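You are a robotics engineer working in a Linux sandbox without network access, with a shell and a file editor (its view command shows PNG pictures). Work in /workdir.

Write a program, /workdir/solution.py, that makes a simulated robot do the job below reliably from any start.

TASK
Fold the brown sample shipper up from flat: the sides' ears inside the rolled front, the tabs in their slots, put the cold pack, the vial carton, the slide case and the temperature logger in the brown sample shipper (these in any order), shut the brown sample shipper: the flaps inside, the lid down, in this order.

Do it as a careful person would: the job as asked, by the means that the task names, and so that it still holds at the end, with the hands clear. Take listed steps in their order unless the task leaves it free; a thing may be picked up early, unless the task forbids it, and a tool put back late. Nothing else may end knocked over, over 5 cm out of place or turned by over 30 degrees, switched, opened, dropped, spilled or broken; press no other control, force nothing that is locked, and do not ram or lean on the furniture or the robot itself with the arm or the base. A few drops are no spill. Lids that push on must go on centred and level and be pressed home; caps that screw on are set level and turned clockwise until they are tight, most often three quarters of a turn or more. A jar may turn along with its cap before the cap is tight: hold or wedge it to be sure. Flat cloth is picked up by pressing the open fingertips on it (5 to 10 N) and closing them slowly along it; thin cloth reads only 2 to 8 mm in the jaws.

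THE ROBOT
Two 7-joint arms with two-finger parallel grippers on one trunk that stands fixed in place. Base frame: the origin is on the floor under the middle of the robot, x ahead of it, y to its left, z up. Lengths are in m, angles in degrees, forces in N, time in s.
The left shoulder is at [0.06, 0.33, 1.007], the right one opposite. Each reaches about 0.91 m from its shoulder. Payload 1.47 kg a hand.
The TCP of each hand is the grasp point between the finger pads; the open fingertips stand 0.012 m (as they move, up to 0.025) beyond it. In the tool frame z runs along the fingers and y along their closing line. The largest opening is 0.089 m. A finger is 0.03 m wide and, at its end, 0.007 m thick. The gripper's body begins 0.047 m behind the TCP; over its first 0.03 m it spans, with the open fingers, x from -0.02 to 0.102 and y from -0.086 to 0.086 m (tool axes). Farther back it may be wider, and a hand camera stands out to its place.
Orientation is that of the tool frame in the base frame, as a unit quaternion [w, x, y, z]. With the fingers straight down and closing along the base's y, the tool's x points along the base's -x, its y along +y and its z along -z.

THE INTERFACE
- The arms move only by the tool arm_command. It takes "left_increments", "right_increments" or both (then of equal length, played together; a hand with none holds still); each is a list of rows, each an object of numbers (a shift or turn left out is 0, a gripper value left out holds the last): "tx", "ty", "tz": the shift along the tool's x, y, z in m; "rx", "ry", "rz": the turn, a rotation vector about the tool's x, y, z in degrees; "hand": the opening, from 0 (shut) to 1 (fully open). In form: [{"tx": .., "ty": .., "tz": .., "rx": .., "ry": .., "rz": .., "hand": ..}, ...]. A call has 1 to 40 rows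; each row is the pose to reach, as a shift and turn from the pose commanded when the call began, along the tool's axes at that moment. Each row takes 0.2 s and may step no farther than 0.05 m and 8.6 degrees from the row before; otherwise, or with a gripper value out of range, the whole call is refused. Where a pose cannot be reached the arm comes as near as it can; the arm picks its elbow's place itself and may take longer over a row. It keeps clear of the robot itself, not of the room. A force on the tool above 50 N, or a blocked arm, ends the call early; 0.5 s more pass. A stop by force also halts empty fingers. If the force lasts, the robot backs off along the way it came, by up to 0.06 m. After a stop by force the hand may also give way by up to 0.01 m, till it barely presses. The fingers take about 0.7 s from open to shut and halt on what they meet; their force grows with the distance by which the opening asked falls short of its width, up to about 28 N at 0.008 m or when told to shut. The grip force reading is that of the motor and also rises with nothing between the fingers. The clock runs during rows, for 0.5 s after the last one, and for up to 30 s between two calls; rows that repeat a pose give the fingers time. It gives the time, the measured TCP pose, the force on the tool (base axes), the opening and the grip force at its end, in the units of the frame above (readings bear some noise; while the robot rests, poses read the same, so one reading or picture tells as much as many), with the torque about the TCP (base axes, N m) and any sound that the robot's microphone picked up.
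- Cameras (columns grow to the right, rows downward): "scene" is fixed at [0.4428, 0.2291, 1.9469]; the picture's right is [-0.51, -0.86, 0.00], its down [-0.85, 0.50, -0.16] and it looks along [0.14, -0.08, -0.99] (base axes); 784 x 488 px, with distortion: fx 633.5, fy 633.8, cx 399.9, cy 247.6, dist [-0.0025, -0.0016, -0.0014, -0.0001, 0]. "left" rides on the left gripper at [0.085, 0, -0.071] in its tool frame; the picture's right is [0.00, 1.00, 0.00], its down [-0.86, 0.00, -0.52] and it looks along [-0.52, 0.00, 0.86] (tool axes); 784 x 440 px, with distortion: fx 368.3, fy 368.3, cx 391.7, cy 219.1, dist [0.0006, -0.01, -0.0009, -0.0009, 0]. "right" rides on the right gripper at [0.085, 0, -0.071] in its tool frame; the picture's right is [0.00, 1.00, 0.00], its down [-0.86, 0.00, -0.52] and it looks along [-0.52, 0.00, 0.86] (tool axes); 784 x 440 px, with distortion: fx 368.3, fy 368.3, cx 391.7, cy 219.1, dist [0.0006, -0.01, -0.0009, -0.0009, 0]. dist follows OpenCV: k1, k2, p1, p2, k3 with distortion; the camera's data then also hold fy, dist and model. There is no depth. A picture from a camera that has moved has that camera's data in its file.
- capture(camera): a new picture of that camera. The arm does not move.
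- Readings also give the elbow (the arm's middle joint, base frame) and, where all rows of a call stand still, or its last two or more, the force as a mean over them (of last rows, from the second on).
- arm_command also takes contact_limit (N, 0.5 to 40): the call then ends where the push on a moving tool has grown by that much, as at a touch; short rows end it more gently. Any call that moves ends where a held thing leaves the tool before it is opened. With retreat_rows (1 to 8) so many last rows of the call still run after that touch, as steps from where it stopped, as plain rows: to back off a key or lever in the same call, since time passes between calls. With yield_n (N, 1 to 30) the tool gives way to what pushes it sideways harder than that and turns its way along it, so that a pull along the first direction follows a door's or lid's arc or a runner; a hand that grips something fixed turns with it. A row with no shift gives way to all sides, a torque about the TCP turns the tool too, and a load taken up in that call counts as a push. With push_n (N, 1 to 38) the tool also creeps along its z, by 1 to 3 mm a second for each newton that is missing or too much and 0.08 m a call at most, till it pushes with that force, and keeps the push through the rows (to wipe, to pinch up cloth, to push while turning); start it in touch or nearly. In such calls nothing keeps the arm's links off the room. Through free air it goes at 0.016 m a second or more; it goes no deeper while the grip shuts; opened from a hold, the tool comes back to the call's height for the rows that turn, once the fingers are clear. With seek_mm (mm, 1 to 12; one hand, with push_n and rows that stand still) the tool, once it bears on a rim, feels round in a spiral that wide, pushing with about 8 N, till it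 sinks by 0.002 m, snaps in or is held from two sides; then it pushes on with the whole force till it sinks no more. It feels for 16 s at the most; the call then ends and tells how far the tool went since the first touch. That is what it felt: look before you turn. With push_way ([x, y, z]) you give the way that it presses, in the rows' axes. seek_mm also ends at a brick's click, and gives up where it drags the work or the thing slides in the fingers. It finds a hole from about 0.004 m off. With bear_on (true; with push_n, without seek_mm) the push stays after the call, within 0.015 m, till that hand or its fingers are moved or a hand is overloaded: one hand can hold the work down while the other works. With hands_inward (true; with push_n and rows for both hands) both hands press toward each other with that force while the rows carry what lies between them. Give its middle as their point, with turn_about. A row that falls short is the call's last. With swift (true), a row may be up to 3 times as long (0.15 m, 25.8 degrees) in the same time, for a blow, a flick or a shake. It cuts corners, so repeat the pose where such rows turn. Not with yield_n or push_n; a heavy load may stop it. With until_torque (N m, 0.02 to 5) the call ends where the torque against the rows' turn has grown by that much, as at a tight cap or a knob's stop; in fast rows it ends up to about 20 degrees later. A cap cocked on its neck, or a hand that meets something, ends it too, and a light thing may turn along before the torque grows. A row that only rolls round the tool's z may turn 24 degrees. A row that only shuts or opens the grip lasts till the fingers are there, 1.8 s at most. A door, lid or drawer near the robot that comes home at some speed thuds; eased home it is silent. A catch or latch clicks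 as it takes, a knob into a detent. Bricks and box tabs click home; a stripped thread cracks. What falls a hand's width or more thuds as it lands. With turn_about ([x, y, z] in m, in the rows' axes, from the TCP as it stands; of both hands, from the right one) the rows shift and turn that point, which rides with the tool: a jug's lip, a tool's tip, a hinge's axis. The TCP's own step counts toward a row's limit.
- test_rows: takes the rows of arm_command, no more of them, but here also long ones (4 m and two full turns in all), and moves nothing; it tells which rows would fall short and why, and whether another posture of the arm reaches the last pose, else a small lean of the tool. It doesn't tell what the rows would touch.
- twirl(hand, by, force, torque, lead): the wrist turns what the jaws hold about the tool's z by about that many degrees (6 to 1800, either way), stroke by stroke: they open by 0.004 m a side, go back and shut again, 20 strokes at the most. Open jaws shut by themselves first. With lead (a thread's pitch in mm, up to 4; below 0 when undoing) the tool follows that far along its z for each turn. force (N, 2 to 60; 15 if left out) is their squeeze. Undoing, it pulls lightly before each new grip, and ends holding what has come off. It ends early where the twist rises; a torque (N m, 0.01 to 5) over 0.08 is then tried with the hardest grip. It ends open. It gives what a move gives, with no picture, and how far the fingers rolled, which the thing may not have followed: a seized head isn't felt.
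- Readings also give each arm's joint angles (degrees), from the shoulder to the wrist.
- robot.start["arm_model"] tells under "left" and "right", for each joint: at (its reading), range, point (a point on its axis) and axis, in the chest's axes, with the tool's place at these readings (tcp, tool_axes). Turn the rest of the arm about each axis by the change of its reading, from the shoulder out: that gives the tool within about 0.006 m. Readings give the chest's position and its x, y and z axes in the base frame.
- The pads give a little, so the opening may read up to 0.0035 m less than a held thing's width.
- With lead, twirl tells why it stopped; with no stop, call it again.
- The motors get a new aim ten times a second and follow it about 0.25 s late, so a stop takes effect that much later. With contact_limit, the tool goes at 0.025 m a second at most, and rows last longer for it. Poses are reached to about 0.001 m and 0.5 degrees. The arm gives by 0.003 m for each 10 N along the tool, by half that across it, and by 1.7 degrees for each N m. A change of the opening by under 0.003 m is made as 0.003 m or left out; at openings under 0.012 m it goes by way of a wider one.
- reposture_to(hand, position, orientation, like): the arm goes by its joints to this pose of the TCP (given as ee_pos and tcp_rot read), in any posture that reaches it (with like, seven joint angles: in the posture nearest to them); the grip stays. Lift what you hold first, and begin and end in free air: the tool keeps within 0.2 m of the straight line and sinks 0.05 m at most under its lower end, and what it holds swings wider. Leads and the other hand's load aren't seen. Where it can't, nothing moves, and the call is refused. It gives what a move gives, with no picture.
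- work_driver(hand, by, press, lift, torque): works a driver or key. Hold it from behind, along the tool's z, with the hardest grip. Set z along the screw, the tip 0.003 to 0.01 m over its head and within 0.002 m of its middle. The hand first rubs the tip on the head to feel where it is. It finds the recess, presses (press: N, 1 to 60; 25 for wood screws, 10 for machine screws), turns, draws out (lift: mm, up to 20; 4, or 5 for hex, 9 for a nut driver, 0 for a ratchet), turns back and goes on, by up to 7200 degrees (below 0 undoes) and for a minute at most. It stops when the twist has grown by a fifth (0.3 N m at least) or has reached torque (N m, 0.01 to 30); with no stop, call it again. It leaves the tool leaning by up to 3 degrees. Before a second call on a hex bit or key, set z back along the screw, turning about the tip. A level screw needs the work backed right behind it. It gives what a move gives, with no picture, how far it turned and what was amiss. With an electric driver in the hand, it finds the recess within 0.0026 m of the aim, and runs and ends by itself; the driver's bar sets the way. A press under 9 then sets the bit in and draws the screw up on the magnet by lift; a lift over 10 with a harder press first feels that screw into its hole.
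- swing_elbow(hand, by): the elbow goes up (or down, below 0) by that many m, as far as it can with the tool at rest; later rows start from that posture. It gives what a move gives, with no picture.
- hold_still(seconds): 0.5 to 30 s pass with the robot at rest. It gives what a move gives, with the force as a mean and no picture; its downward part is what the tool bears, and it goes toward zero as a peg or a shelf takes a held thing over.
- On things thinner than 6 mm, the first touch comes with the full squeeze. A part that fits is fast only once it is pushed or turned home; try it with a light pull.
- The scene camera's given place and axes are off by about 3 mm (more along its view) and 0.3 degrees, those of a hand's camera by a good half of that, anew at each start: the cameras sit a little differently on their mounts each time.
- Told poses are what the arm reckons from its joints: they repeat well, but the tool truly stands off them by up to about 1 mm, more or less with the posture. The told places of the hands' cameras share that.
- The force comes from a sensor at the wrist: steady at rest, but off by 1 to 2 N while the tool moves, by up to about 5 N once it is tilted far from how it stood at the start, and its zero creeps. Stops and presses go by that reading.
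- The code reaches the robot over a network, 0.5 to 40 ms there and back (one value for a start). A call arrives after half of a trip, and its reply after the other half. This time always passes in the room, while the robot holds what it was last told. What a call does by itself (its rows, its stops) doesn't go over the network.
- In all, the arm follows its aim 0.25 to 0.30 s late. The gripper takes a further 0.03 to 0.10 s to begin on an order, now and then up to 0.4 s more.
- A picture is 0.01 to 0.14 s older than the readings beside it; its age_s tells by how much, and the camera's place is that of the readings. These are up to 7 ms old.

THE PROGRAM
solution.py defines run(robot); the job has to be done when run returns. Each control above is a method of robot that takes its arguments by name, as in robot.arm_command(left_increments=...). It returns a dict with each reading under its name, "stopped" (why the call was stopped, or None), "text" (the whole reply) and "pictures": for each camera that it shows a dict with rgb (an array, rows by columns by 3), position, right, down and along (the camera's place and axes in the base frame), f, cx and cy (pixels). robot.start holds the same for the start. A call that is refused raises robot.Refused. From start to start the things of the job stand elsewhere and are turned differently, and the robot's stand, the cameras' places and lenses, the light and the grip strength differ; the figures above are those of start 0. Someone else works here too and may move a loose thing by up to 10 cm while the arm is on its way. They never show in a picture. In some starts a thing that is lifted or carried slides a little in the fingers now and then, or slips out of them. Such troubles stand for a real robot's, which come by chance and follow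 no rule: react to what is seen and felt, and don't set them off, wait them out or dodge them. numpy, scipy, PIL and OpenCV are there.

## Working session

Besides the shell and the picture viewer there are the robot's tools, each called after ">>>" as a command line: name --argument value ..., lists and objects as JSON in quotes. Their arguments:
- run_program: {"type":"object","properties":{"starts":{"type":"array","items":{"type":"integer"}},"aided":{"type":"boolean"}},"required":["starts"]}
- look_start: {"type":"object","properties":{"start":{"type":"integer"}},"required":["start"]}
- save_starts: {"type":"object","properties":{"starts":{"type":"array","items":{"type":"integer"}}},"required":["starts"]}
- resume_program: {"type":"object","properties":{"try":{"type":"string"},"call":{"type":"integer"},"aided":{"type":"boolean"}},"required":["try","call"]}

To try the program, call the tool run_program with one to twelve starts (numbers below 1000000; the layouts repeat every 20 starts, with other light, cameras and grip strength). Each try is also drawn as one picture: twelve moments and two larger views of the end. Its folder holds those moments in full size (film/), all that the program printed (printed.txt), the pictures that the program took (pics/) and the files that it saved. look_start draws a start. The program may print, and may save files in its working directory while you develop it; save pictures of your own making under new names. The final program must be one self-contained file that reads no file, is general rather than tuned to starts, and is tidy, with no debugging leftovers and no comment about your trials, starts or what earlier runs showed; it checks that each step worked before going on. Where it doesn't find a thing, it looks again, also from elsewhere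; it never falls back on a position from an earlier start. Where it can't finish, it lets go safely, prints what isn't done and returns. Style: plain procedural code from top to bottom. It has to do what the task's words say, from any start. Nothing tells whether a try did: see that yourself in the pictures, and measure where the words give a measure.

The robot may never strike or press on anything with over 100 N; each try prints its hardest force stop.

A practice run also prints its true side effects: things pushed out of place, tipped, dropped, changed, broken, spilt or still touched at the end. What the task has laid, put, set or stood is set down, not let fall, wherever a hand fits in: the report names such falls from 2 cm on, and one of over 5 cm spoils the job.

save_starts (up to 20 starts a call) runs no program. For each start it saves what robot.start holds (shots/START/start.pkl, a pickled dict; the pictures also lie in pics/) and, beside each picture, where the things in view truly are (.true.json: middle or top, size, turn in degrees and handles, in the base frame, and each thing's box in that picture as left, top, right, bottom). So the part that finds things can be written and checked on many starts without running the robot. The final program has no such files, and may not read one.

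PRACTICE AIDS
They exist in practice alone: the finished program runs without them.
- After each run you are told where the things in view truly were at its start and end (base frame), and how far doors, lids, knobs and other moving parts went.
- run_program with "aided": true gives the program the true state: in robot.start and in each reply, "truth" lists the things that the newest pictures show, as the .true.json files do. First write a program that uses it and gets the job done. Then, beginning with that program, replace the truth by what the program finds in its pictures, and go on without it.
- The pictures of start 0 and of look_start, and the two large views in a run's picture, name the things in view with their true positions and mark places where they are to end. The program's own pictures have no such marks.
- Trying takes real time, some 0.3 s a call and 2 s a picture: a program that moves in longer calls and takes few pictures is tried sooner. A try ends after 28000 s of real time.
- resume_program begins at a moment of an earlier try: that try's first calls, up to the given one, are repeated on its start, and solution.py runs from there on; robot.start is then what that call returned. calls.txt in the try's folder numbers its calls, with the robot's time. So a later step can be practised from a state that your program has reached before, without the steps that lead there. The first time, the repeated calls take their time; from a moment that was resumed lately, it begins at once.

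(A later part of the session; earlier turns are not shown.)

```bash
cd /workdir && cat core.py && cat dbg.py && cat fold.py && cat j1.py && cat build.py
```

```text
import cv2
import numpy as np
from scipy.spatial.transform import Rotation

X, Y, Z = U, V, W = np.eye(3)
DOWN = np.diag([-1.0, 1.0, -1.0])
SHOULDER = {'left': np.array([60.0, 330.0, 1007.0]), 'right': np.array([60.0, -330.0, 1007.0])}
OTHER = {'left': 'right', 'right': 'left'}
REACH = 655.0
OPEN = 89.0
TABLE = 850.0
S = {}


class Trouble(Exception):
    """A step did not work."""


def sind(a):
    return np.sin(np.radians(a))


def cosd(a):
    return np.cos(np.radians(a))


def vec(*a):
    return np.array(a, float)


def unit(a):
    return np.asarray(a, float) / np.linalg.norm(a)


def rot(axis, degrees):
    return Rotation.from_rotvec(unit(axis) * np.radians(degrees)).as_matrix()


def axes(z, x):
    z = unit(z)
    x = unit(np.asarray(x, float) - z * (z @ x))
    return np.column_stack([x, np.cross(z, x), z])


def tip_z(gap):
    """How far the fingertips stand beyond the TCP at this opening."""
    return np.sqrt(55.0 ** 2 - (gap / 2 - 9) ** 2) - 29.6


TIP = vec(0, 0, tip_z(0))
NOSE = vec(-15, 0, tip_z(0))


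def measured(hand):
    w, x, y, z = S['reading'][hand + '_tcp_rot']
    return np.array(S['reading'][hand + '_ee_pos']) * 1000, Rotation.from_quat([x, y, z, w]).as_matrix()


def force(hand):
    """Force on the tool in the shipper's axes."""
    return S['turn'].T @ S['reading'][hand + '_ft_force']


def opening(hand):
    return S['reading'][hand + '_grip_width'] * 1000


def lean_and_yaw(hand, R):
    """Splits an orientation into its lean and a yaw within the range of this arm's wrist."""
    z = R[:, 2]
    axis = np.cross(-Z, z)
    size = np.linalg.norm(axis)
    lean = axis / size * np.arctan2(size, -z[2]) if size > 1e-9 else np.zeros(3)
    x = Rotation.from_rotvec(-lean).apply(R[:, 0])
    yaw = np.degrees(np.arctan2(-x[1], -x[0]))
    return lean, (yaw + 45) % 360 - 45 if hand == 'left' else 45 - (45 - yaw) % 360


def between(hand, a, b, t):
    (lean_a, yaw_a), (lean_b, yaw_b) = lean_and_yaw(hand, a[1]), lean_and_yaw(hand, b[1])
    lean = Rotation.from_rotvec(lean_a + (lean_b - lean_a) * t).as_matrix()
    return a[0] + (b[0] - a[0]) * t, lean @ rot(Z, yaw_a + (yaw_b - yaw_a) * t) @ DOWN


def rows_needed(hand, a, b, step, turn):
    way = [between(hand, a, b, t)[1] for t in np.linspace(0, 1, 9)]
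    angle = 8 * max(np.degrees(Rotation.from_matrix(p.T @ q).magnitude()) for p, q in zip(way, way[1:]))
    return max(np.linalg.norm(b[0] - a[0]) / step, angle / turn)


def move(ways, step=40.0, turn=8.0, **options):
    """Takes each hand through its poses (position, orientation, opening or None); true if it ended at a touch."""
    ways = {hand: way if isinstance(way, list) else [way] for hand, way in ways.items()}
    rows = {hand: [] for hand in ways}
    last = dict(S['aim'])
    for i in range(max(len(way) for way in ways.values())):
        goal = {hand: way[min(i, len(way) - 1)] for hand, way in ways.items()}
        n = int(np.ceil(max(1, max(rows_needed(hand, last[hand], goal[hand], step, turn) for hand in ways) - 1e-6)))
        for hand in ways:
            rows[hand] += [between(hand, last[hand], goal[hand], j / n) + (goal[hand][2],) for j in range(1, n + 1)]
            last[hand] = goal[hand]
    for first in range(0, len(rows[next(iter(ways))]), 40):
        call = {}
        for hand in ways:
            p0, R0 = S['aim'][hand]
            call[hand + '_increments'] = []
            for p, R, gap in rows[hand][first:first + 40]:
                numbers = np.r_[R0.T @ (p - p0) / 1000, np.degrees(Rotation.from_matrix(R0.T @ R).as_rotvec())]
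                row = dict(zip(('tx', 'ty', 'tz', 'rx', 'ry', 'rz'), numbers.tolist()))
                if gap is not None:
                    row['hand'] = float(np.clip(gap / OPEN, 0, 1))
                call[hand + '_increments'].append(row)
                S['aim'][hand] = (p, R)
        reply = S['reading'] = S['robot'].arm_command(**call, **options)
        heard(reply, ways, options)  #DBG
        short = [hand for hand in ways if any(hand + ' hand out of reach' in key for key in reply)]
        for hand in OTHER if reply['stopped'] and 'contact_limit' not in options else ways if reply['stopped'] else short:
            S['aim'][hand] = measured(hand)
        if reply['stopped'] and 'contact_limit' in options:
            return True
        if reply['stopped']:
            raise Trouble(reply['stopped'])
        if short:
            raise Trouble('the %s hand cannot reach' % short[0])
    return False


def wait(seconds):
    S['reading'] = S['robot'].hold_still(seconds=seconds)
    note(S['reading'])  #DBG


def to_base(point):
    return S['origin'] + S['turn'] @ np.asarray(point, float)


def to_box(point):
    return S['turn'].T @ (np.asarray(point, float) - S['origin'])


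def pose(point, R, local=TIP, gap=None):
    """The pose that puts a point of the tool at a point of the shipper's frame; R is in the shipper's axes."""
    R = S['turn'] @ R
    return to_base(point) - R @ np.asarray(local, float), R, gap


def where(hand, local):
    p, R = measured(hand)
    return to_box(p + R @ local)


def shifted(hand, by, gap=None):
    p, R = S['aim'][hand]
    return p + S['turn'] @ np.asarray(by, float), R, gap


def toward_shoulder(hand, point):
    return unit((to_box(SHOULDER[hand]) - point) * vec(1, 1, 0))


def lean_for_reach(hand, point, R, way):
    """The least lean of the hand's top along way that brings the wrist within reach."""
    for angle in range(0, 41, 2):
        wrist = to_base(point - rot(np.cross(W, way), angle) @ R[:, 2] * 271)
        if np.linalg.norm(wrist - SHOULDER[hand]) < REACH:
            break
    return rot(np.cross(W, way), angle)
import json
np.set_printoptions(precision=1, suppress=True, linewidth=200)
SHORT = {'left side':'LS','right side':'RS','left front ear':'LFe','right front ear':'RFe','left back ear':'LBe','right back ear':'RBe','front wall':'FW','wall top':'WT','inner wall':'IW','back wall':'BW','lid':'LID','left lid wing':'LW','right lid wing':'RW','lid flap':'FL'}
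TR = {}
def log(*a):
    with open('log.txt', 'a') as f: print(*a, file=f)
def note(r):
    t = r.get('truth')
    if t:
        for th in (t['things'] if isinstance(t, dict) else t): TR[th['name']] = dict(th, t=r.get('t', -1))
def heard(r, ways, options):
    note(r)
    known = ('stopped', 'text', 't', 'pictures', 'truth', 'chest position', 'chest axes')
    extra = {k: r[k] for k in r if k not in known and not k.startswith(('left_', 'right_')) and 'joints allow' not in k}
    if extra: log('   EXTRA', r['t'], extra)
    if r['stopped'] and 'contact_limit' not in options: log('   STOP', r['stopped'])
    with open('log.jsonl', 'a') as f:
        f.write(json.dumps({k: r[k] for k in r if k.startswith(('left_', 'right_')) or k == 't'}) + '\n')
def st(*tag):
    now = S['reading']['t']
    a = {n[21:]: t for n, t in TR.items() if 'shipper' in n and 'now' in t}
    t = TR.get('brown sample shipper')
    d = (np.round(to_box(np.array(t['centre']) * 1000)), round(t['yaw'] - np.degrees(np.arctan2(S['turn'][1, 0], S['turn'][0, 0])), 1), t['tilt']) if t else ()
    log('%5.1f' % now, *tag, 'L', force('left'), 'R', force('right'), ' '.join('%s=%d%s' % (SHORT[k], round(a[k]['now']), '' if a[k]['t'] >= now - 0.01 else '?') for k in SHORT if k in a and abs(a[k]['now']) > 1.5), '| d', *d)
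def boxset():
    t = TR['brown sample shipper']
    S['origin'] = vec(t['centre'][0] * 1000, t['centre'][1] * 1000, TABLE); S['turn'] = rot(Z, t['yaw'])
def cap(c):
    r = S['robot'].capture(camera=c); note(r); return r['pictures'][c]
def begin(robot):
    S['robot'] = robot; S['reading'] = robot.start; S['aim'] = {h: measured(h) for h in OTHER}; note(robot.start)
    if 'brown sample shipper' not in TR: cap('scene')
    boxset()
def run(robot):
    begin(robot)
    try: job()
    except Trouble as e:
        print('FAIL', e); log('FAIL', e, S['reading']['text'][:1200])
    cap('left'); cap('right'); cap('scene'); st('end')


def hold(hand, u, v, away, lean, newtons, high=130):
    """Presses the shipper on the table with the shut fingertips, the hand leaning along away."""
    R = axes(-W * cosd(lean) - unit(away) * sind(lean), -unit(away))
    move({hand: [pose((u, v, high), R, NOSE, 0), pose((u, v, 8), R, NOSE)]})
    zero = force(hand)[2]
    if not move({hand: pose((u, v, -3), R, NOSE)}, contact_limit=3):
        raise Trouble('the holding hand met nothing')
    way = -W + 0.25 * toward_shoulder(hand, vec(u, v, 0))
    depth = 0.35 * newtons
    move({hand: shifted(hand, way * depth)}, step=4)
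    more = np.clip(newtons / max(1, force(hand)[2] - zero) - 1, -0.3, 1.6)
    move({hand: shifted(hand, way * depth * more)}, step=3)
    st('hold')  #DBG


def let_go(hand, up=60):
    p, R = measured(hand)
    move({hand: (p + 3 * Z, R, None)}, step=8)
    move({hand: (p + up * Z, R, None)})


def crease(hand, hinge, out, width, angle, dwell, aside):
    """Raises a flat panel by its edge and folds it over by angle, while the other hand holds the card."""
    hinge, R, holder = vec(*hinge, 0), axes(-W, out), OTHER[hand]

    def nose(d, w):
        return pose(hinge + out * d + W * w, R, NOSE, 0)

    move({hand: [nose(width + 8, 90), nose(width + 8, 8), nose(width + 5, -0.5)]})
    zero, d, brace = force(hand), width - 3, 6
    for _ in range(6):
        move({hand: nose(d, -1), holder: shifted(holder, out * brace)}, step=2)
        push = (force(hand) - zero) @ out
        st('push', (where(hand, NOSE) - hinge) @ out, where(hand, NOSE)[2])  #DBG
        if push > 15.5:
            break
        more = min(4, (17 - push) * 0.45)
        d, brace = d - more, more * 0.6
    edge = (where(hand, NOSE) - hinge) @ out
    give = (edge - d) / push
    move({hand: [nose(d - width * (1 - cosd(a)), (width + 4) * sind(a) - 1) for a in (9, 18, 27)]})
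    st('lift', where(hand, NOSE)[2])  #DBG
    hinge = hinge + out * (edge - width) + aside
    wait(1.5)
    move({hand: [nose(width + 9, 17), nose(width + 8, -0.3)]})
    st('free')  #DBG

    def arc(a):
        s, c, press = sind(a), cosd(a), give * np.interp(a, [20, 60], [11, 5])
        if a <= 90:
            return nose(width * c + 1.5 * s - press, 1.5 + width * s - 1.5 * c - np.interp(a, [50, 85], [7, 10]))
        r = width - 9
        return nose(r * c + (1.5 - press) * s, 1.5 + r * s - (1.5 - press) * c)

    move({hand: arc(8)}, step=4)
    st('in')  #DBG
    move({hand: [arc(a) for a in (18, 27, 36, 45)]})
    st('45')  #DBG
    move({hand: [arc(a) for a in np.linspace(45, angle, 11)[1:]]})
    st('max', (where(hand, NOSE) - hinge) @ out, where(hand, NOSE)[2])  #DBG
    wait(dwell)
    move({hand: [arc(120), arc(95), nose(width * 0.5, width + 2), nose(width * 0.5, 90)]})
    st('rest')  #DBG


def bend_ear(hand, su, sv, camera):
    """Swings an ear of a raised side in and past its place, so that it keeps most of the bend."""
    root = vec(su * 78, sv * 88.3, 35)
    R = axes(-W, camera)
    R = lean_for_reach(hand, root + vec(su * 40, sv * 25, 0), R, toward_shoulder(hand, root)) @ R

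    def arc(a, r=42, up=0):
        return pose(root + vec(-su * r * sind(a), sv * r * cosd(a), up), R, TIP - vec(0, 0, 10), 0)

    move({hand: [arc(-50, 50, 65), arc(-50, 50)]})
    move({hand: [arc(a) for a in (-30, -10, 10, 30, 50, 70, 85, 100, 112, 122)]})
    st('ear')  #DBG
    move({hand: [arc(90), arc(60), arc(35, 50), arc(35, 50, 65)]})


def chain(a, b, c, s):
    """The point (v, w) on the inner wall's outside, s from its crease, at these angles of the front's creases."""
    v = -91.5 - 45 * cosd(a) - 6.8 * cosd(a + b) - s * cosd(a + b + c) - 1.5 * sind(a + b + c)
    w = 1.5 + 45 * sind(a) + 6.8 * sind(a + b) + s * sind(a + b + c) - 1.5 * cosd(a + b + c)
    return v, w


def curl_front(u):
    """Lifts the front's end off the table and curls it back, the wall top first."""
    R = axes(-W, -V)
    end = -185.5 if abs(u) < 18 else -188

    def nose(v, w):
        return pose((u, v, w), R, NOSE, 0)

    move({'right': [nose(end - 5, 90), nose(end - 5, 8), nose(end - 4, -0.3)]})
    move({'right': nose(end + 5, -0.5)}, step=4)
    st('push')  #DBG
    for a, b, c, s, press, low in ((6, 4, 4, 42, 5, 3), (12, 12, 10, 42, 4, 4), (16, 28, 13, 42, 3, 7), (20, 45, 13, 42, 2, 10), (25, 62, 13, 33, 2, 0), (30, 76, 13, 33, 2, 0), (35, 88, 13, 33, 1, 1)):
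        v, w = chain(a, b, c, s)
        move({'right': nose(v + press, w - low)}, step=10)
        st('curl', a, b)  #DBG
    wait(2)
    move({'right': [nose(-150, 70), nose(-185, 75), nose(-185, 110)]})
    st('free')  #DBG


def roll_front():
    """Stands the front wall up, rolls the inner wall over the ears and pinches the tabs into their slots."""
    tilt = lean_for_reach('right', vec(0, -73, 20), axes(-W, U), -U)
    corner = -15 if tilt[2, 2] < 0.999 else 0

    def finger(side, v, w, lean, gap):
        R = rot(U, lean) @ tilt @ axes(-W, U)
        return pose((0, v, w), R, (corner, side * gap / 2, tip_z(gap)), gap)

    move({'right': [finger(-1, -200, 100, 25, 0), finger(-1, -190, 30, 25, 0)]})
    for v, w, gap in ((-160, 38, 0), (-135, 50, 0), (-115, 58, 14), (-100, 62, 28), (-85, 62, 40), (-74, 58, 40), (-65, 53, 40), (-58, 47, 40)):
        move({'right': finger(-1, v, w, 25, gap)}, step=8)
        st('B', v, w)  #DBG
    cap('right')  #DBG
    for w, lean in ((29, 17), (26, 9), (20, 0)):
        move({'right': finger(1, -93, w, lean, 40)}, step=5, turn=4)
        st('C', w)  #DBG
        if force('right')[2] > 16:
            raise Trouble('the inner wall jams')
    cap('right')  #DBG
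    for gap in (32, 24, 18, 13, 9, 0):
        move({'right': [finger(1, -93 - max(0, 9.8 - gap) / 2, 20, 0, gap)] * 3})
        st('g', gap, opening('right'), S['reading']['right_gripper_force'])  #DBG
    cap('right')  #DBG
    move({'right': [shifted('right', (0, 0, 0), 36)] * 3})
    st('open')  #DBG
    move({'right': shifted('right', (0, 0, 100))})
    st('up')  #DBG
def job():
    move({'left': pose((-130, 60, 200), axes(-W, -U), gap=0)})
    hold('right', 25, -15, -V, 40, 24); boxset()
    crease('left', (-76.5, -10), -U, 44.5, 143, 5, 30 * V); boxset()
    bend_ear('left', -1, 1, -U)
    move({'left': [pose((-50, 170, 130), axes(-W, -U)), pose((60, 130, 150), axes(-W, U))]})
    let_go('right', 20); boxset()
    hold('right', -25, -15, -V, 40, 24, high=20); boxset()
    crease('left', (76.5, -10), U, 44.5, 143, 5, 30 * V); boxset()
    bend_ear('left', 1, 1, U)
    move({'left': pose((0, 150, 170), axes(-W, -V))})
    let_go('right', 100)
    move({'right': pose((40, -200, 160), axes(-W, U))}); boxset()
    hold('left', 0, 35, V, 30, 18); boxset()
    bend_ear('right', 1, -1, U)
    move({'right': pose((0, -170, 130), axes(-W, -V))})
    bend_ear('right', -1, -1, -V); boxset()
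    curl_front(0); boxset()
    roll_front()
    let_go('left'); wait(3); st('free')
import sys
open('solution.py','w').write(''.join(open(f).read() for f in ['core.py','dbg.py']+sys.argv[1:]))
```

```bash
cd /workdir; ls runs; for s in 0 13; do echo "== $s"; cut -c1-260 runs/022_start$s/log.txt | head -60; done
```

```text
002_start19
003_start19
004_start19
005_start19
006_start19
007_start19
008_start19
009_start19
010_start19
011_start19
012_start19
013_start19
014_start2
014_start9
015_start19
016_start19
017_start19
018_start19
019_start19
020_start19
021_start19
022_start0
022_start13
022_start19
022_start7
022_start8
== 0
   EXTRA 7.0 {'stopped in row 1 (right hand)': "the force on the tool changed by as much as was asked; the commanded pose now lies on the row's line, as far along as the tool got"}
  9.7 hold L [-0.2 -0.1 -0.5] R [ 0.6  1.3 17.8]  | d [0. 0. 1.] 0.0 0
 13.4 push 44.848339910771244 0.05180515473023206 L [-8.5  0.4  5.2] R [ 8.   4.4 17.4]  | d [-1. -1.  1.] 0.0 0
 14.3 push 44.94636694633874 -0.024661640082740632 L [-16.8   1.    9.8] R [ 8.2  3.8 17.1]  | d [-1. -1.  1.] 0.0 0
 15.5 lift 22.081557703128965 L [-1.3  0.7 -0.7] R [ 6.3  1.7 17.8]  | d [ 0. -1.  1.] -1.0 0
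 18.4 free L [-0.6  0.3  0.2] R [ 5.5  0.6 16.9]  | d [-1. -1.  1.] -1.0 0
 19.8 in L [-11.1  -0.7   7. ] R [ 6.4  1.7 16.4]  | d [-1. -1.  1.] -1.0 0
 21.1 45 L [ 2.1 -0.1  2. ] R [ 5.5  0.2 17.7] LS=7 | d [ 2. -1.  1.] -2.0 0
 23.7 max -28.19698976536307 22.21140951217876 L [ 0.1  0.  -0.2] R [ 5.5  0.2 17.3] LS=7 | d [ 2. -1.  1.] -2.0 0
 30.7 rest L [-0.4 -0.6 -0.2] R [ 5.  -0.8 17.6] LS=7 | d [ 2. -1.  1.] -2.0 0
 34.8 ear L [-0.5 -0.4  0. ] R [ 4.3 -0.9 18. ] LS=7 | d [-1. -0.  1.] 0.0 0
   EXTRA 46.4 {'stopped in row 1 (right hand)': "the force on the tool changed by as much as was asked; the commanded pose now lies on the row's line, as far along as the tool got"}
 49.1 hold L [-0.2 -0.   0.3] R [-0.2  0.2 19.6] LS=7 | d [1. 1. 1.] 0.0 0
 53.0 push 53.99121316033501 24.446101314166867 L [12.7 -0.6 24.5] R [-7.9 -3.8 21.3] LS=7 | d [0. 0. 1.] 0.0 0
 53.9 push 52.7414067395257 24.47213953675714 L [12.8 -0.6 24.8] R [-7.7 -3.2 20.9] LS=7 | d [1. 0. 1.] 0.0 0
 54.9 push 50.29346710036441 24.446101314166867 L [13.2 -0.9 24.4] R [-7.8 -3.1 20.8] LS=7 | d [2. 1. 1.] 0.0 0
 55.8 push 47.63662926939658 24.37219607238808 L [12.2 -0.9 24.2] R [-8.2 -2.6 21. ] LS=7 | d [3. 1. 1.] 0.0 0
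 56.8 push 45.14463465074577 24.120111461666284 L [11.  -0.1 25.2] R [-8.4 -2.5 21.1] LS=7 | d [5. 1. 1.] 0.0 0
 57.7 push 41.75686903237796 23.668446996836906 L [ 7.5 -0.4 26.5] R [-7.5 -2.8 21. ] LS=7 | d [7. 1. 1.] 0.0 0
 59.6 lift 21.870223667375285 L [ 0.  -0.3  0.3] R [-7.  -1.1 20.5] LS=7 | d [7. 1. 1.] 0.0 0
 62.8 free L [-3.6 -2.2 13.8] R [-5.9 -0.3 19.8] LS=7 | d [7. 1. 1.] 0.0 0
 65.1 in L [ 2.  -0.6  3.6] R [-6.3 -0.9 20.3] LS=7 | d [7. 2. 1.] 0.0 0
 66.6 45 L [-0.3 -0.2 -0.2] R [-6.3 -0.8 20.3] LS=7 | d [7. 2. 1.] 0.0 0
 69.3 max -36.06086468673829 14.870223667375285 L [ 0.  -0.1  0.1] R [-5.9 -0.7 20.3] LS=7 | d [7. 2. 1.] 0.0 0
 76.4 rest L [-0.4 -0.2 -0.3] R [-6.2 -1.6 20.3] LS=7 | d [8. 1. 1.] 0.0 0
 80.6 ear L [-0.4 -0.  -0.3] R [-5.5 -0.9 20. ] LS=7 | d [-0.  1.  1.] 0.0 0
   EXTRA 90.4 {'right hand out of reach, approached as far as the arm can': 'row 10 (row 10: the arm is stretched; short by 0.014 m and 8.0 degrees)'}
FAIL the right hand cannot reach t: 90.4
left_ee_pos: [0.5978, 0.4234, 1.0439]
left_tcp_rot: [0.0, -0.695, 0.719, 0.001]
left_ft_force: [-0.3, -0.5, -0.4]
left_wrist_torque: [0.06, -0.05, 0.0]
left_grip_width: 0.0
left_gripper_force: 22.7
left_joint angles: [116.5, -28.8, -108.9, 86.2, -27.3, 84.6, -84.0]
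left_elbow: [0.1739, 0.4471, 1.2558]
right_ee_pos: [0.6076, 0.1265, 1.0181]
right_tcp_rot: [-0.109, 0.968, 0.222, 0.03]
right_ft_force: [-0.3, -0.1, 0.1]
right_wrist_torque: [0.01, -0.04, -0.01]
right_grip_width: 0.0
right_gripper_force: 22.6
right_joint angles: [39.6, 61.1, -21.2, 18.0, 29.4, 94.3, 8.8]
right_elbow: [0.2878, -0.166, 1.1058]
right hand out of reach, approached as far as the arm can: row 10 (row 10: the arm is stretched; short by 0.014 m and 8.0 degrees)
right joints allow a turn about the tool's z of: [170.0, -190.0]
chest position: [-0.0001, -0.0, 1.0069]
chest axes: [[1.0, 0.0, 0.0], [0.0, 1.0, 0.0], [0.0, 0.0, 1.0]]
 90.4 end L [-0.3 -0.5 -0.4] R [-0.3 -0.1  0.1] LS=7? | d [0. 0. 1.] 0.0 0
== 13
   EXTRA 7.3 {'stopped in row 1 (right hand)': "the force on the tool changed by as much as was asked; the commanded pose now lies on the row's line, as far along as the tool got"}
  9.8 hold L [0.  0.2 0.2] R [-1.5 -3.6 24.5]  | d [0. 0. 1.] 0.0 0
 13.5 push 44.722962087001704 -0.5767750160784999 L [-11.   -1.7   5.4] R [ 5.7 -0.  22.8]  | d [0. 0. 1.] 0.0 0
 14.4 push 44.67940653860957 -0.6222097348301077 L [-19.9  -1.3   9.6] R [ 8.2  1.1 22.1]  | d [0. 0. 1.] 0.0 0
 15.6 lift 16.609078836247136 L [-14.8   1.9  -0.7] R [ 8.7  0.9 22. ] LS=22 | d [1. 0. 1.] -1.0 0
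 18.5 free L [ 0.  -0.1 -0.2] R [ 7.3 -0.1 23.2] LS=7 | d [1. 0. 1.] -1.0 0
 19.7 in L [-8.4  1.7  3.9] R [ 7.5  0.1 22.6] LS=6 | d [1. 0. 1.] -1.0 0
 21.0 45 L [-10.2  -1.    1.1] R [ 7.7  0.8 22.3] LS=39 | d [1. 0. 1.] -1.0 0
 23.6 max -26.673731240319867 25.249349670246602 L [-8.5 -0.7  6.7] R [ 7.7  0.6 22.3] LS=138 LFe=-6 LBe=-6 | d [1. 0. 1.] -1.0 0
 30.7 rest L [0.1 0.  0.2] R [ 7.6  0.9 22.2] LS=81 | d [1. 0. 1.] -1.0 0
 34.8 ear L [0.3 0.1 0.7] R [ 7.1  0.4 22.8] LS=79 LBe=141 | d [0. 0. 1.] -0.0 0
   EXTRA 46.2 {'stopped in row 1 (right hand)': "the force on the tool changed by as much as was asked; the commanded pose now lies on the row's line, as far along as the tool got"}
 48.7 hold L [-0.3  0.   0.3] R [ 0.  -1.6 24.8] LS=77 LBe=71 | d [0. 0. 1.] -0.0 0
 52.6 push 44.45575349325402 1.3276215243142817 L [4.5 0.  0.1] R [-6.6 -5.2 27.2] LS=77 LBe=71 | d [0. 0. 1.] -0.0 0
 53.6 push 44.32528046309359 2.9798416719312404 L [12.  -0.5 -1. ] R [-8.7 -5.7 27.9] LS=77 RS=3 LBe=71 | d [0. 0. 1.] -0.0 0
 54.5 push 44.226826672204155 3.7947362932292217 L [13.6 -0.3 -0.7] R [-10.6  -5.8  27.9] LS=77 RS=4 LBe=71 | d [0. 0. 1.] -0.0 0
 55.3 push 44.01242492549473 5.006692121410993 L [17.2 -0.6 -0.4] R [-10.9  -6.3  28.2] LS=77 RS=5 LBe=71 | d [0. 0. 1.] -0.0 0
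 56.6 lift 22.148530487725797 L [-0.4 -0.2  0.2] R [-9.4 -4.5 27. ] LS=77 LBe=71 | d [1. 1. 1.] -0.0 0
 59.6 free L [-0.  -0.2  0.3] R [-9.2 -4.1 26.8] LS=77 LBe=71 | d [1. 1. 1.] -0.0 0
 60.9 in L [13.  -0.4 -0.4] R [-9.1 -4.2 27.2] LS=77 RS=6 LBe=71 | d [1. 1. 1.] -0.0 0
 62.2 45 L [-0.4 -0.2  0. ] R [-8.7 -2.8 26.2] LS=77 RS=8 LBe=71 | d [1. 1. 1.] -0.0 0
 64.8 max -28.337090450894337 23.148530487725797 L [-0.2 -0.4  0.1] R [-8.6 -3.3 26.3] LS=77 RS=8 LBe=71 | d [1. 1. 1.] -0.0 0
 71.9 rest L [-0.4 -0.3  0. ] R [-7.9 -2.4 25.8] LS=77 RS=8 LBe=71 | d [2. 2. 1.] -0.0 0
 76.0 ear L [-0.3 -0.2  0.2] R [-7.6 -2.6 25.8] LS=77 RS=8 LBe=71 | d [0. 0. 1.] -0.0 0
   EXTRA 91.8 {'stopped in row 1 (left hand)': "the force on the tool changed by as much as was asked; the commanded pose now lies on the row's line, as far along as the tool got"}
 93.5 hold L [-4.1 -2.3 19.7] R [ 0.  -0.5 -0.5] LS=77 RS=8 LBe=71 | d [0. 0. 1.] -0.0 0
 98.7 ear L [-4.  -2.4 19.9] R [ 0.2 -0.3 -0.4] LS=77 RS=8 LBe=71 | d [0. 0. 1.] -0.0 0
107.7 ear L [-3.9 -2.7 20.4] R [ 0.1 -0.6 -0.2] LS=79 RS=8 LFe=141 LBe=71 | d [0. 0. 1.] -0.0 0
112.3 push L [-3.2 -0.8 19.4] R [ -0.8 -10.4   7. ] LS=78 RS=8 LFe=70 LBe=71 | d [1. 1. 1.] -0.0 0
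113.2 curl 6 4 L [-2.6  1.  19. ] R [ 0.  -7.7 -0.3] LS=78 RS=8 LFe=70 LBe=71 FW=4 WT=2 IW=2 | d [1. 1. 1.] -0.0 0
114.2 curl 12 12 L [-2.3  1.6 18.6] R [ 0.7 -8.   0.9] LS=78 RS=8 LFe=70 LBe=71 FW=9 WT=10 IW=9 | d [0. 2. 1.] -0.0 0
115.1 curl 16 28 L [-2.2  2.2 18.5] R [ 0.3 -5.3  2. ] LS=78 RS=8 LFe=70 LBe=71 FW=6 WT=31 IW=17 | d [1. 2. 1.] -0.0 0
116.8 curl 20 45 L [-2.2  2.  18.6] R [-0.2 -0.2 -0.5] LS=78 RS=8 LFe=70 LBe=71 WT=9 | d [1. 2. 1.] -0.0 0
117.8 curl 25 62 L [-2.2  1.9 18.4] R [ 0.2 -0.3 -0.3] LS=78 RS=8 LFe=70 LBe=71 WT=9 | d [1. 2. 1.] -0.0 0
118.7 curl 30 76 L [-2.1  1.9 18.6] R [ 0.2 -0.5 -0.2] LS=78 RS=8 LFe=70 LBe=71 WT=9 | d [1. 2. 1.] -0.0 0
119.7 curl 35 88 L [-2.3  2.1 18.6] R [ 0.3 -0.2 -0.4] LS=78 RS=8 LFe=70 LBe=71 WT=9 | d [1. 2. 1.] -0.0 0
124.3 free L [-1.9  1.9 18.3] R [ 0.2 -0.4 -0.3] LS=78 RS=8 LFe=70 LBe=71 WT=9 | d [1. 2. 1.] -0.0 0
129.9 B -160 38 L [-2.   1.7 18.5] R [ 0.1 -0.2 -0.2] LS=78 RS=8 LFe=70 LBe=71 WT=9 | d [0. 0. 1.] -0.0 0
131.3 B -135 50 L [-1.9  1.9 18.5] R [ 0.  -0.4  0.1] LS=78 RS=8 LFe=70 LBe=71 WT=9 | d [0. 0. 1.] -0.0 0
132.2 B -115 58 L [-1.8  1.7 18.4] R [ 0.1 -0.2 -0.1] LS=78 RS=8 LFe=70 LBe=71 WT=9 | d [0. 0. 1.] -0.0 0
133.2 B -100 62 L [-1.6  1.3 18.7] R [-0.  -0.3  0. ] LS=78 RS=8 LFe=70 LBe=71 WT=9 | d [0. 0. 1.] -0.0 0
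134.1 B -85 62 L [-1.5  1.3 18.3] R [ 0.1 -0.3  0.3] LS=78 RS=8 LFe=70 LBe=71 WT=9 | d [0. 0. 1.] -0.0 0
135.0 B -74 58 L [-2.   1.4 18.8] R [ 0.  -0.4 -0.1] LS=78 RS=8 LFe=70 LBe=71 WT=9 | d [0. 0. 1.] -0.0 0
136.0 B -65 53 L [-1.7  1.4 18.5] R [ 0.1 -0.3 -0.2] LS=78 RS=8 LFe=70 LBe=71 WT=9 | d [0. 0. 1.] -0.0 0
136.9 B -58 47 L [-1.7  1.7 18.3] R [ 0.1 -0.4  0. ] LS=78 RS=8 LFe=70 LBe=71 WT=9 | d [0. 0. 1.] -0.0 0
137.9 C 29 L [-1.7  1.3 18.7] R [ 0.  -0.4 -0.3] LS=78 RS=8 LFe=70 LBe=71 WT=9 | d [0. 0. 1.] -0.0 0
138.9 C 26 L [-1.7  1.5 18. ] R [ 0.1 -0.4 -0.3] LS=78 RS=8 LFe=70 LBe=71 WT=9 | d [0. 0. 1.] -0.0 0
140.0 C 20 L [-1.8  1.3 18.3] R [ 0.1 -0.5 -0.2] LS=78 RS=8 LFe=70 LBe=71 WT=9 | d [0. 0. 1.] -0.0 0
141.2 g 32 31.9 0.1 L [-1.6  1.5 18.2] R [ 0.1 -0.4 -0.2] LS=78 RS=8 LFe=70 LBe=71 WT=9 | d [0. 0. 1.] -0.0 0
142.4 g 24 24.1 0.1 L [-1.4  1.5 18.2] R [ 0.2 -0.3 -0.4] LS=78 RS=8 LFe=70 LBe=71 WT=9 | d [0. 0. 1.] -0.0 0
143.5 g 18 18.0 0.1 L [-1.5  1.5 18.1] R [-0.  -0.2 -0.3] LS=78 RS=8 LFe=70 LBe=71 WT=9 | d [0. 0. 1.] -0.0 0
144.7 g 13 12.8 0.0 L [-1.4  1.4 18.2] R [ 0.  -0.5 -0.2] LS=78 RS=8 LFe=70 LBe=71 WT=9 | d [0. 0. 1.] -0.0 0
145.8 g 9 8.1 0.1 L [-1.6  1.4 18.2] R [ 0.  -0.5 -0.3] LS=78 RS=8 LFe=70 LBe=71 WT=9 | d [0. 0. 1.] -0.0 0
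146.9 g 0 0.0 18.1 L [-1.5  1.5 18.3] R [ 0.1 -0.4 -0.2] LS=78 RS=8 LFe=70 LBe=71 WT=9 | d [0. 0. 1.] -0.0 0
148.5 open L [-1.5  1.3 18.2] R [ 0.  -0.4 -0.3] LS=78 RS=8 LFe=70 LBe=71 WT=9 | d [0. 0. 1.] -0.0 0
149.8 up L [-1.6  1.5 18.5] R [ 0.  -0.5  0. ] LS=78 RS=8 LFe=70 LBe=71 WT=9 | d [0. 0. 1.] -0.0 0
155.3 free L [-0.2 -0.1 -0.1] R [-0.  -0.2 -0.3] LS=78 RS=8 LFe=70 LBe=71 WT=9 | d [0. 0. 1.] -0.0 0
155.3 end L [-0.2 -0.1 -0.1] R [-0.  -0.2 -0.3] LS=78? RS=8? LFe=70? LBe=71? WT=9? | d [0. 0. 1.] -0.0 0
```

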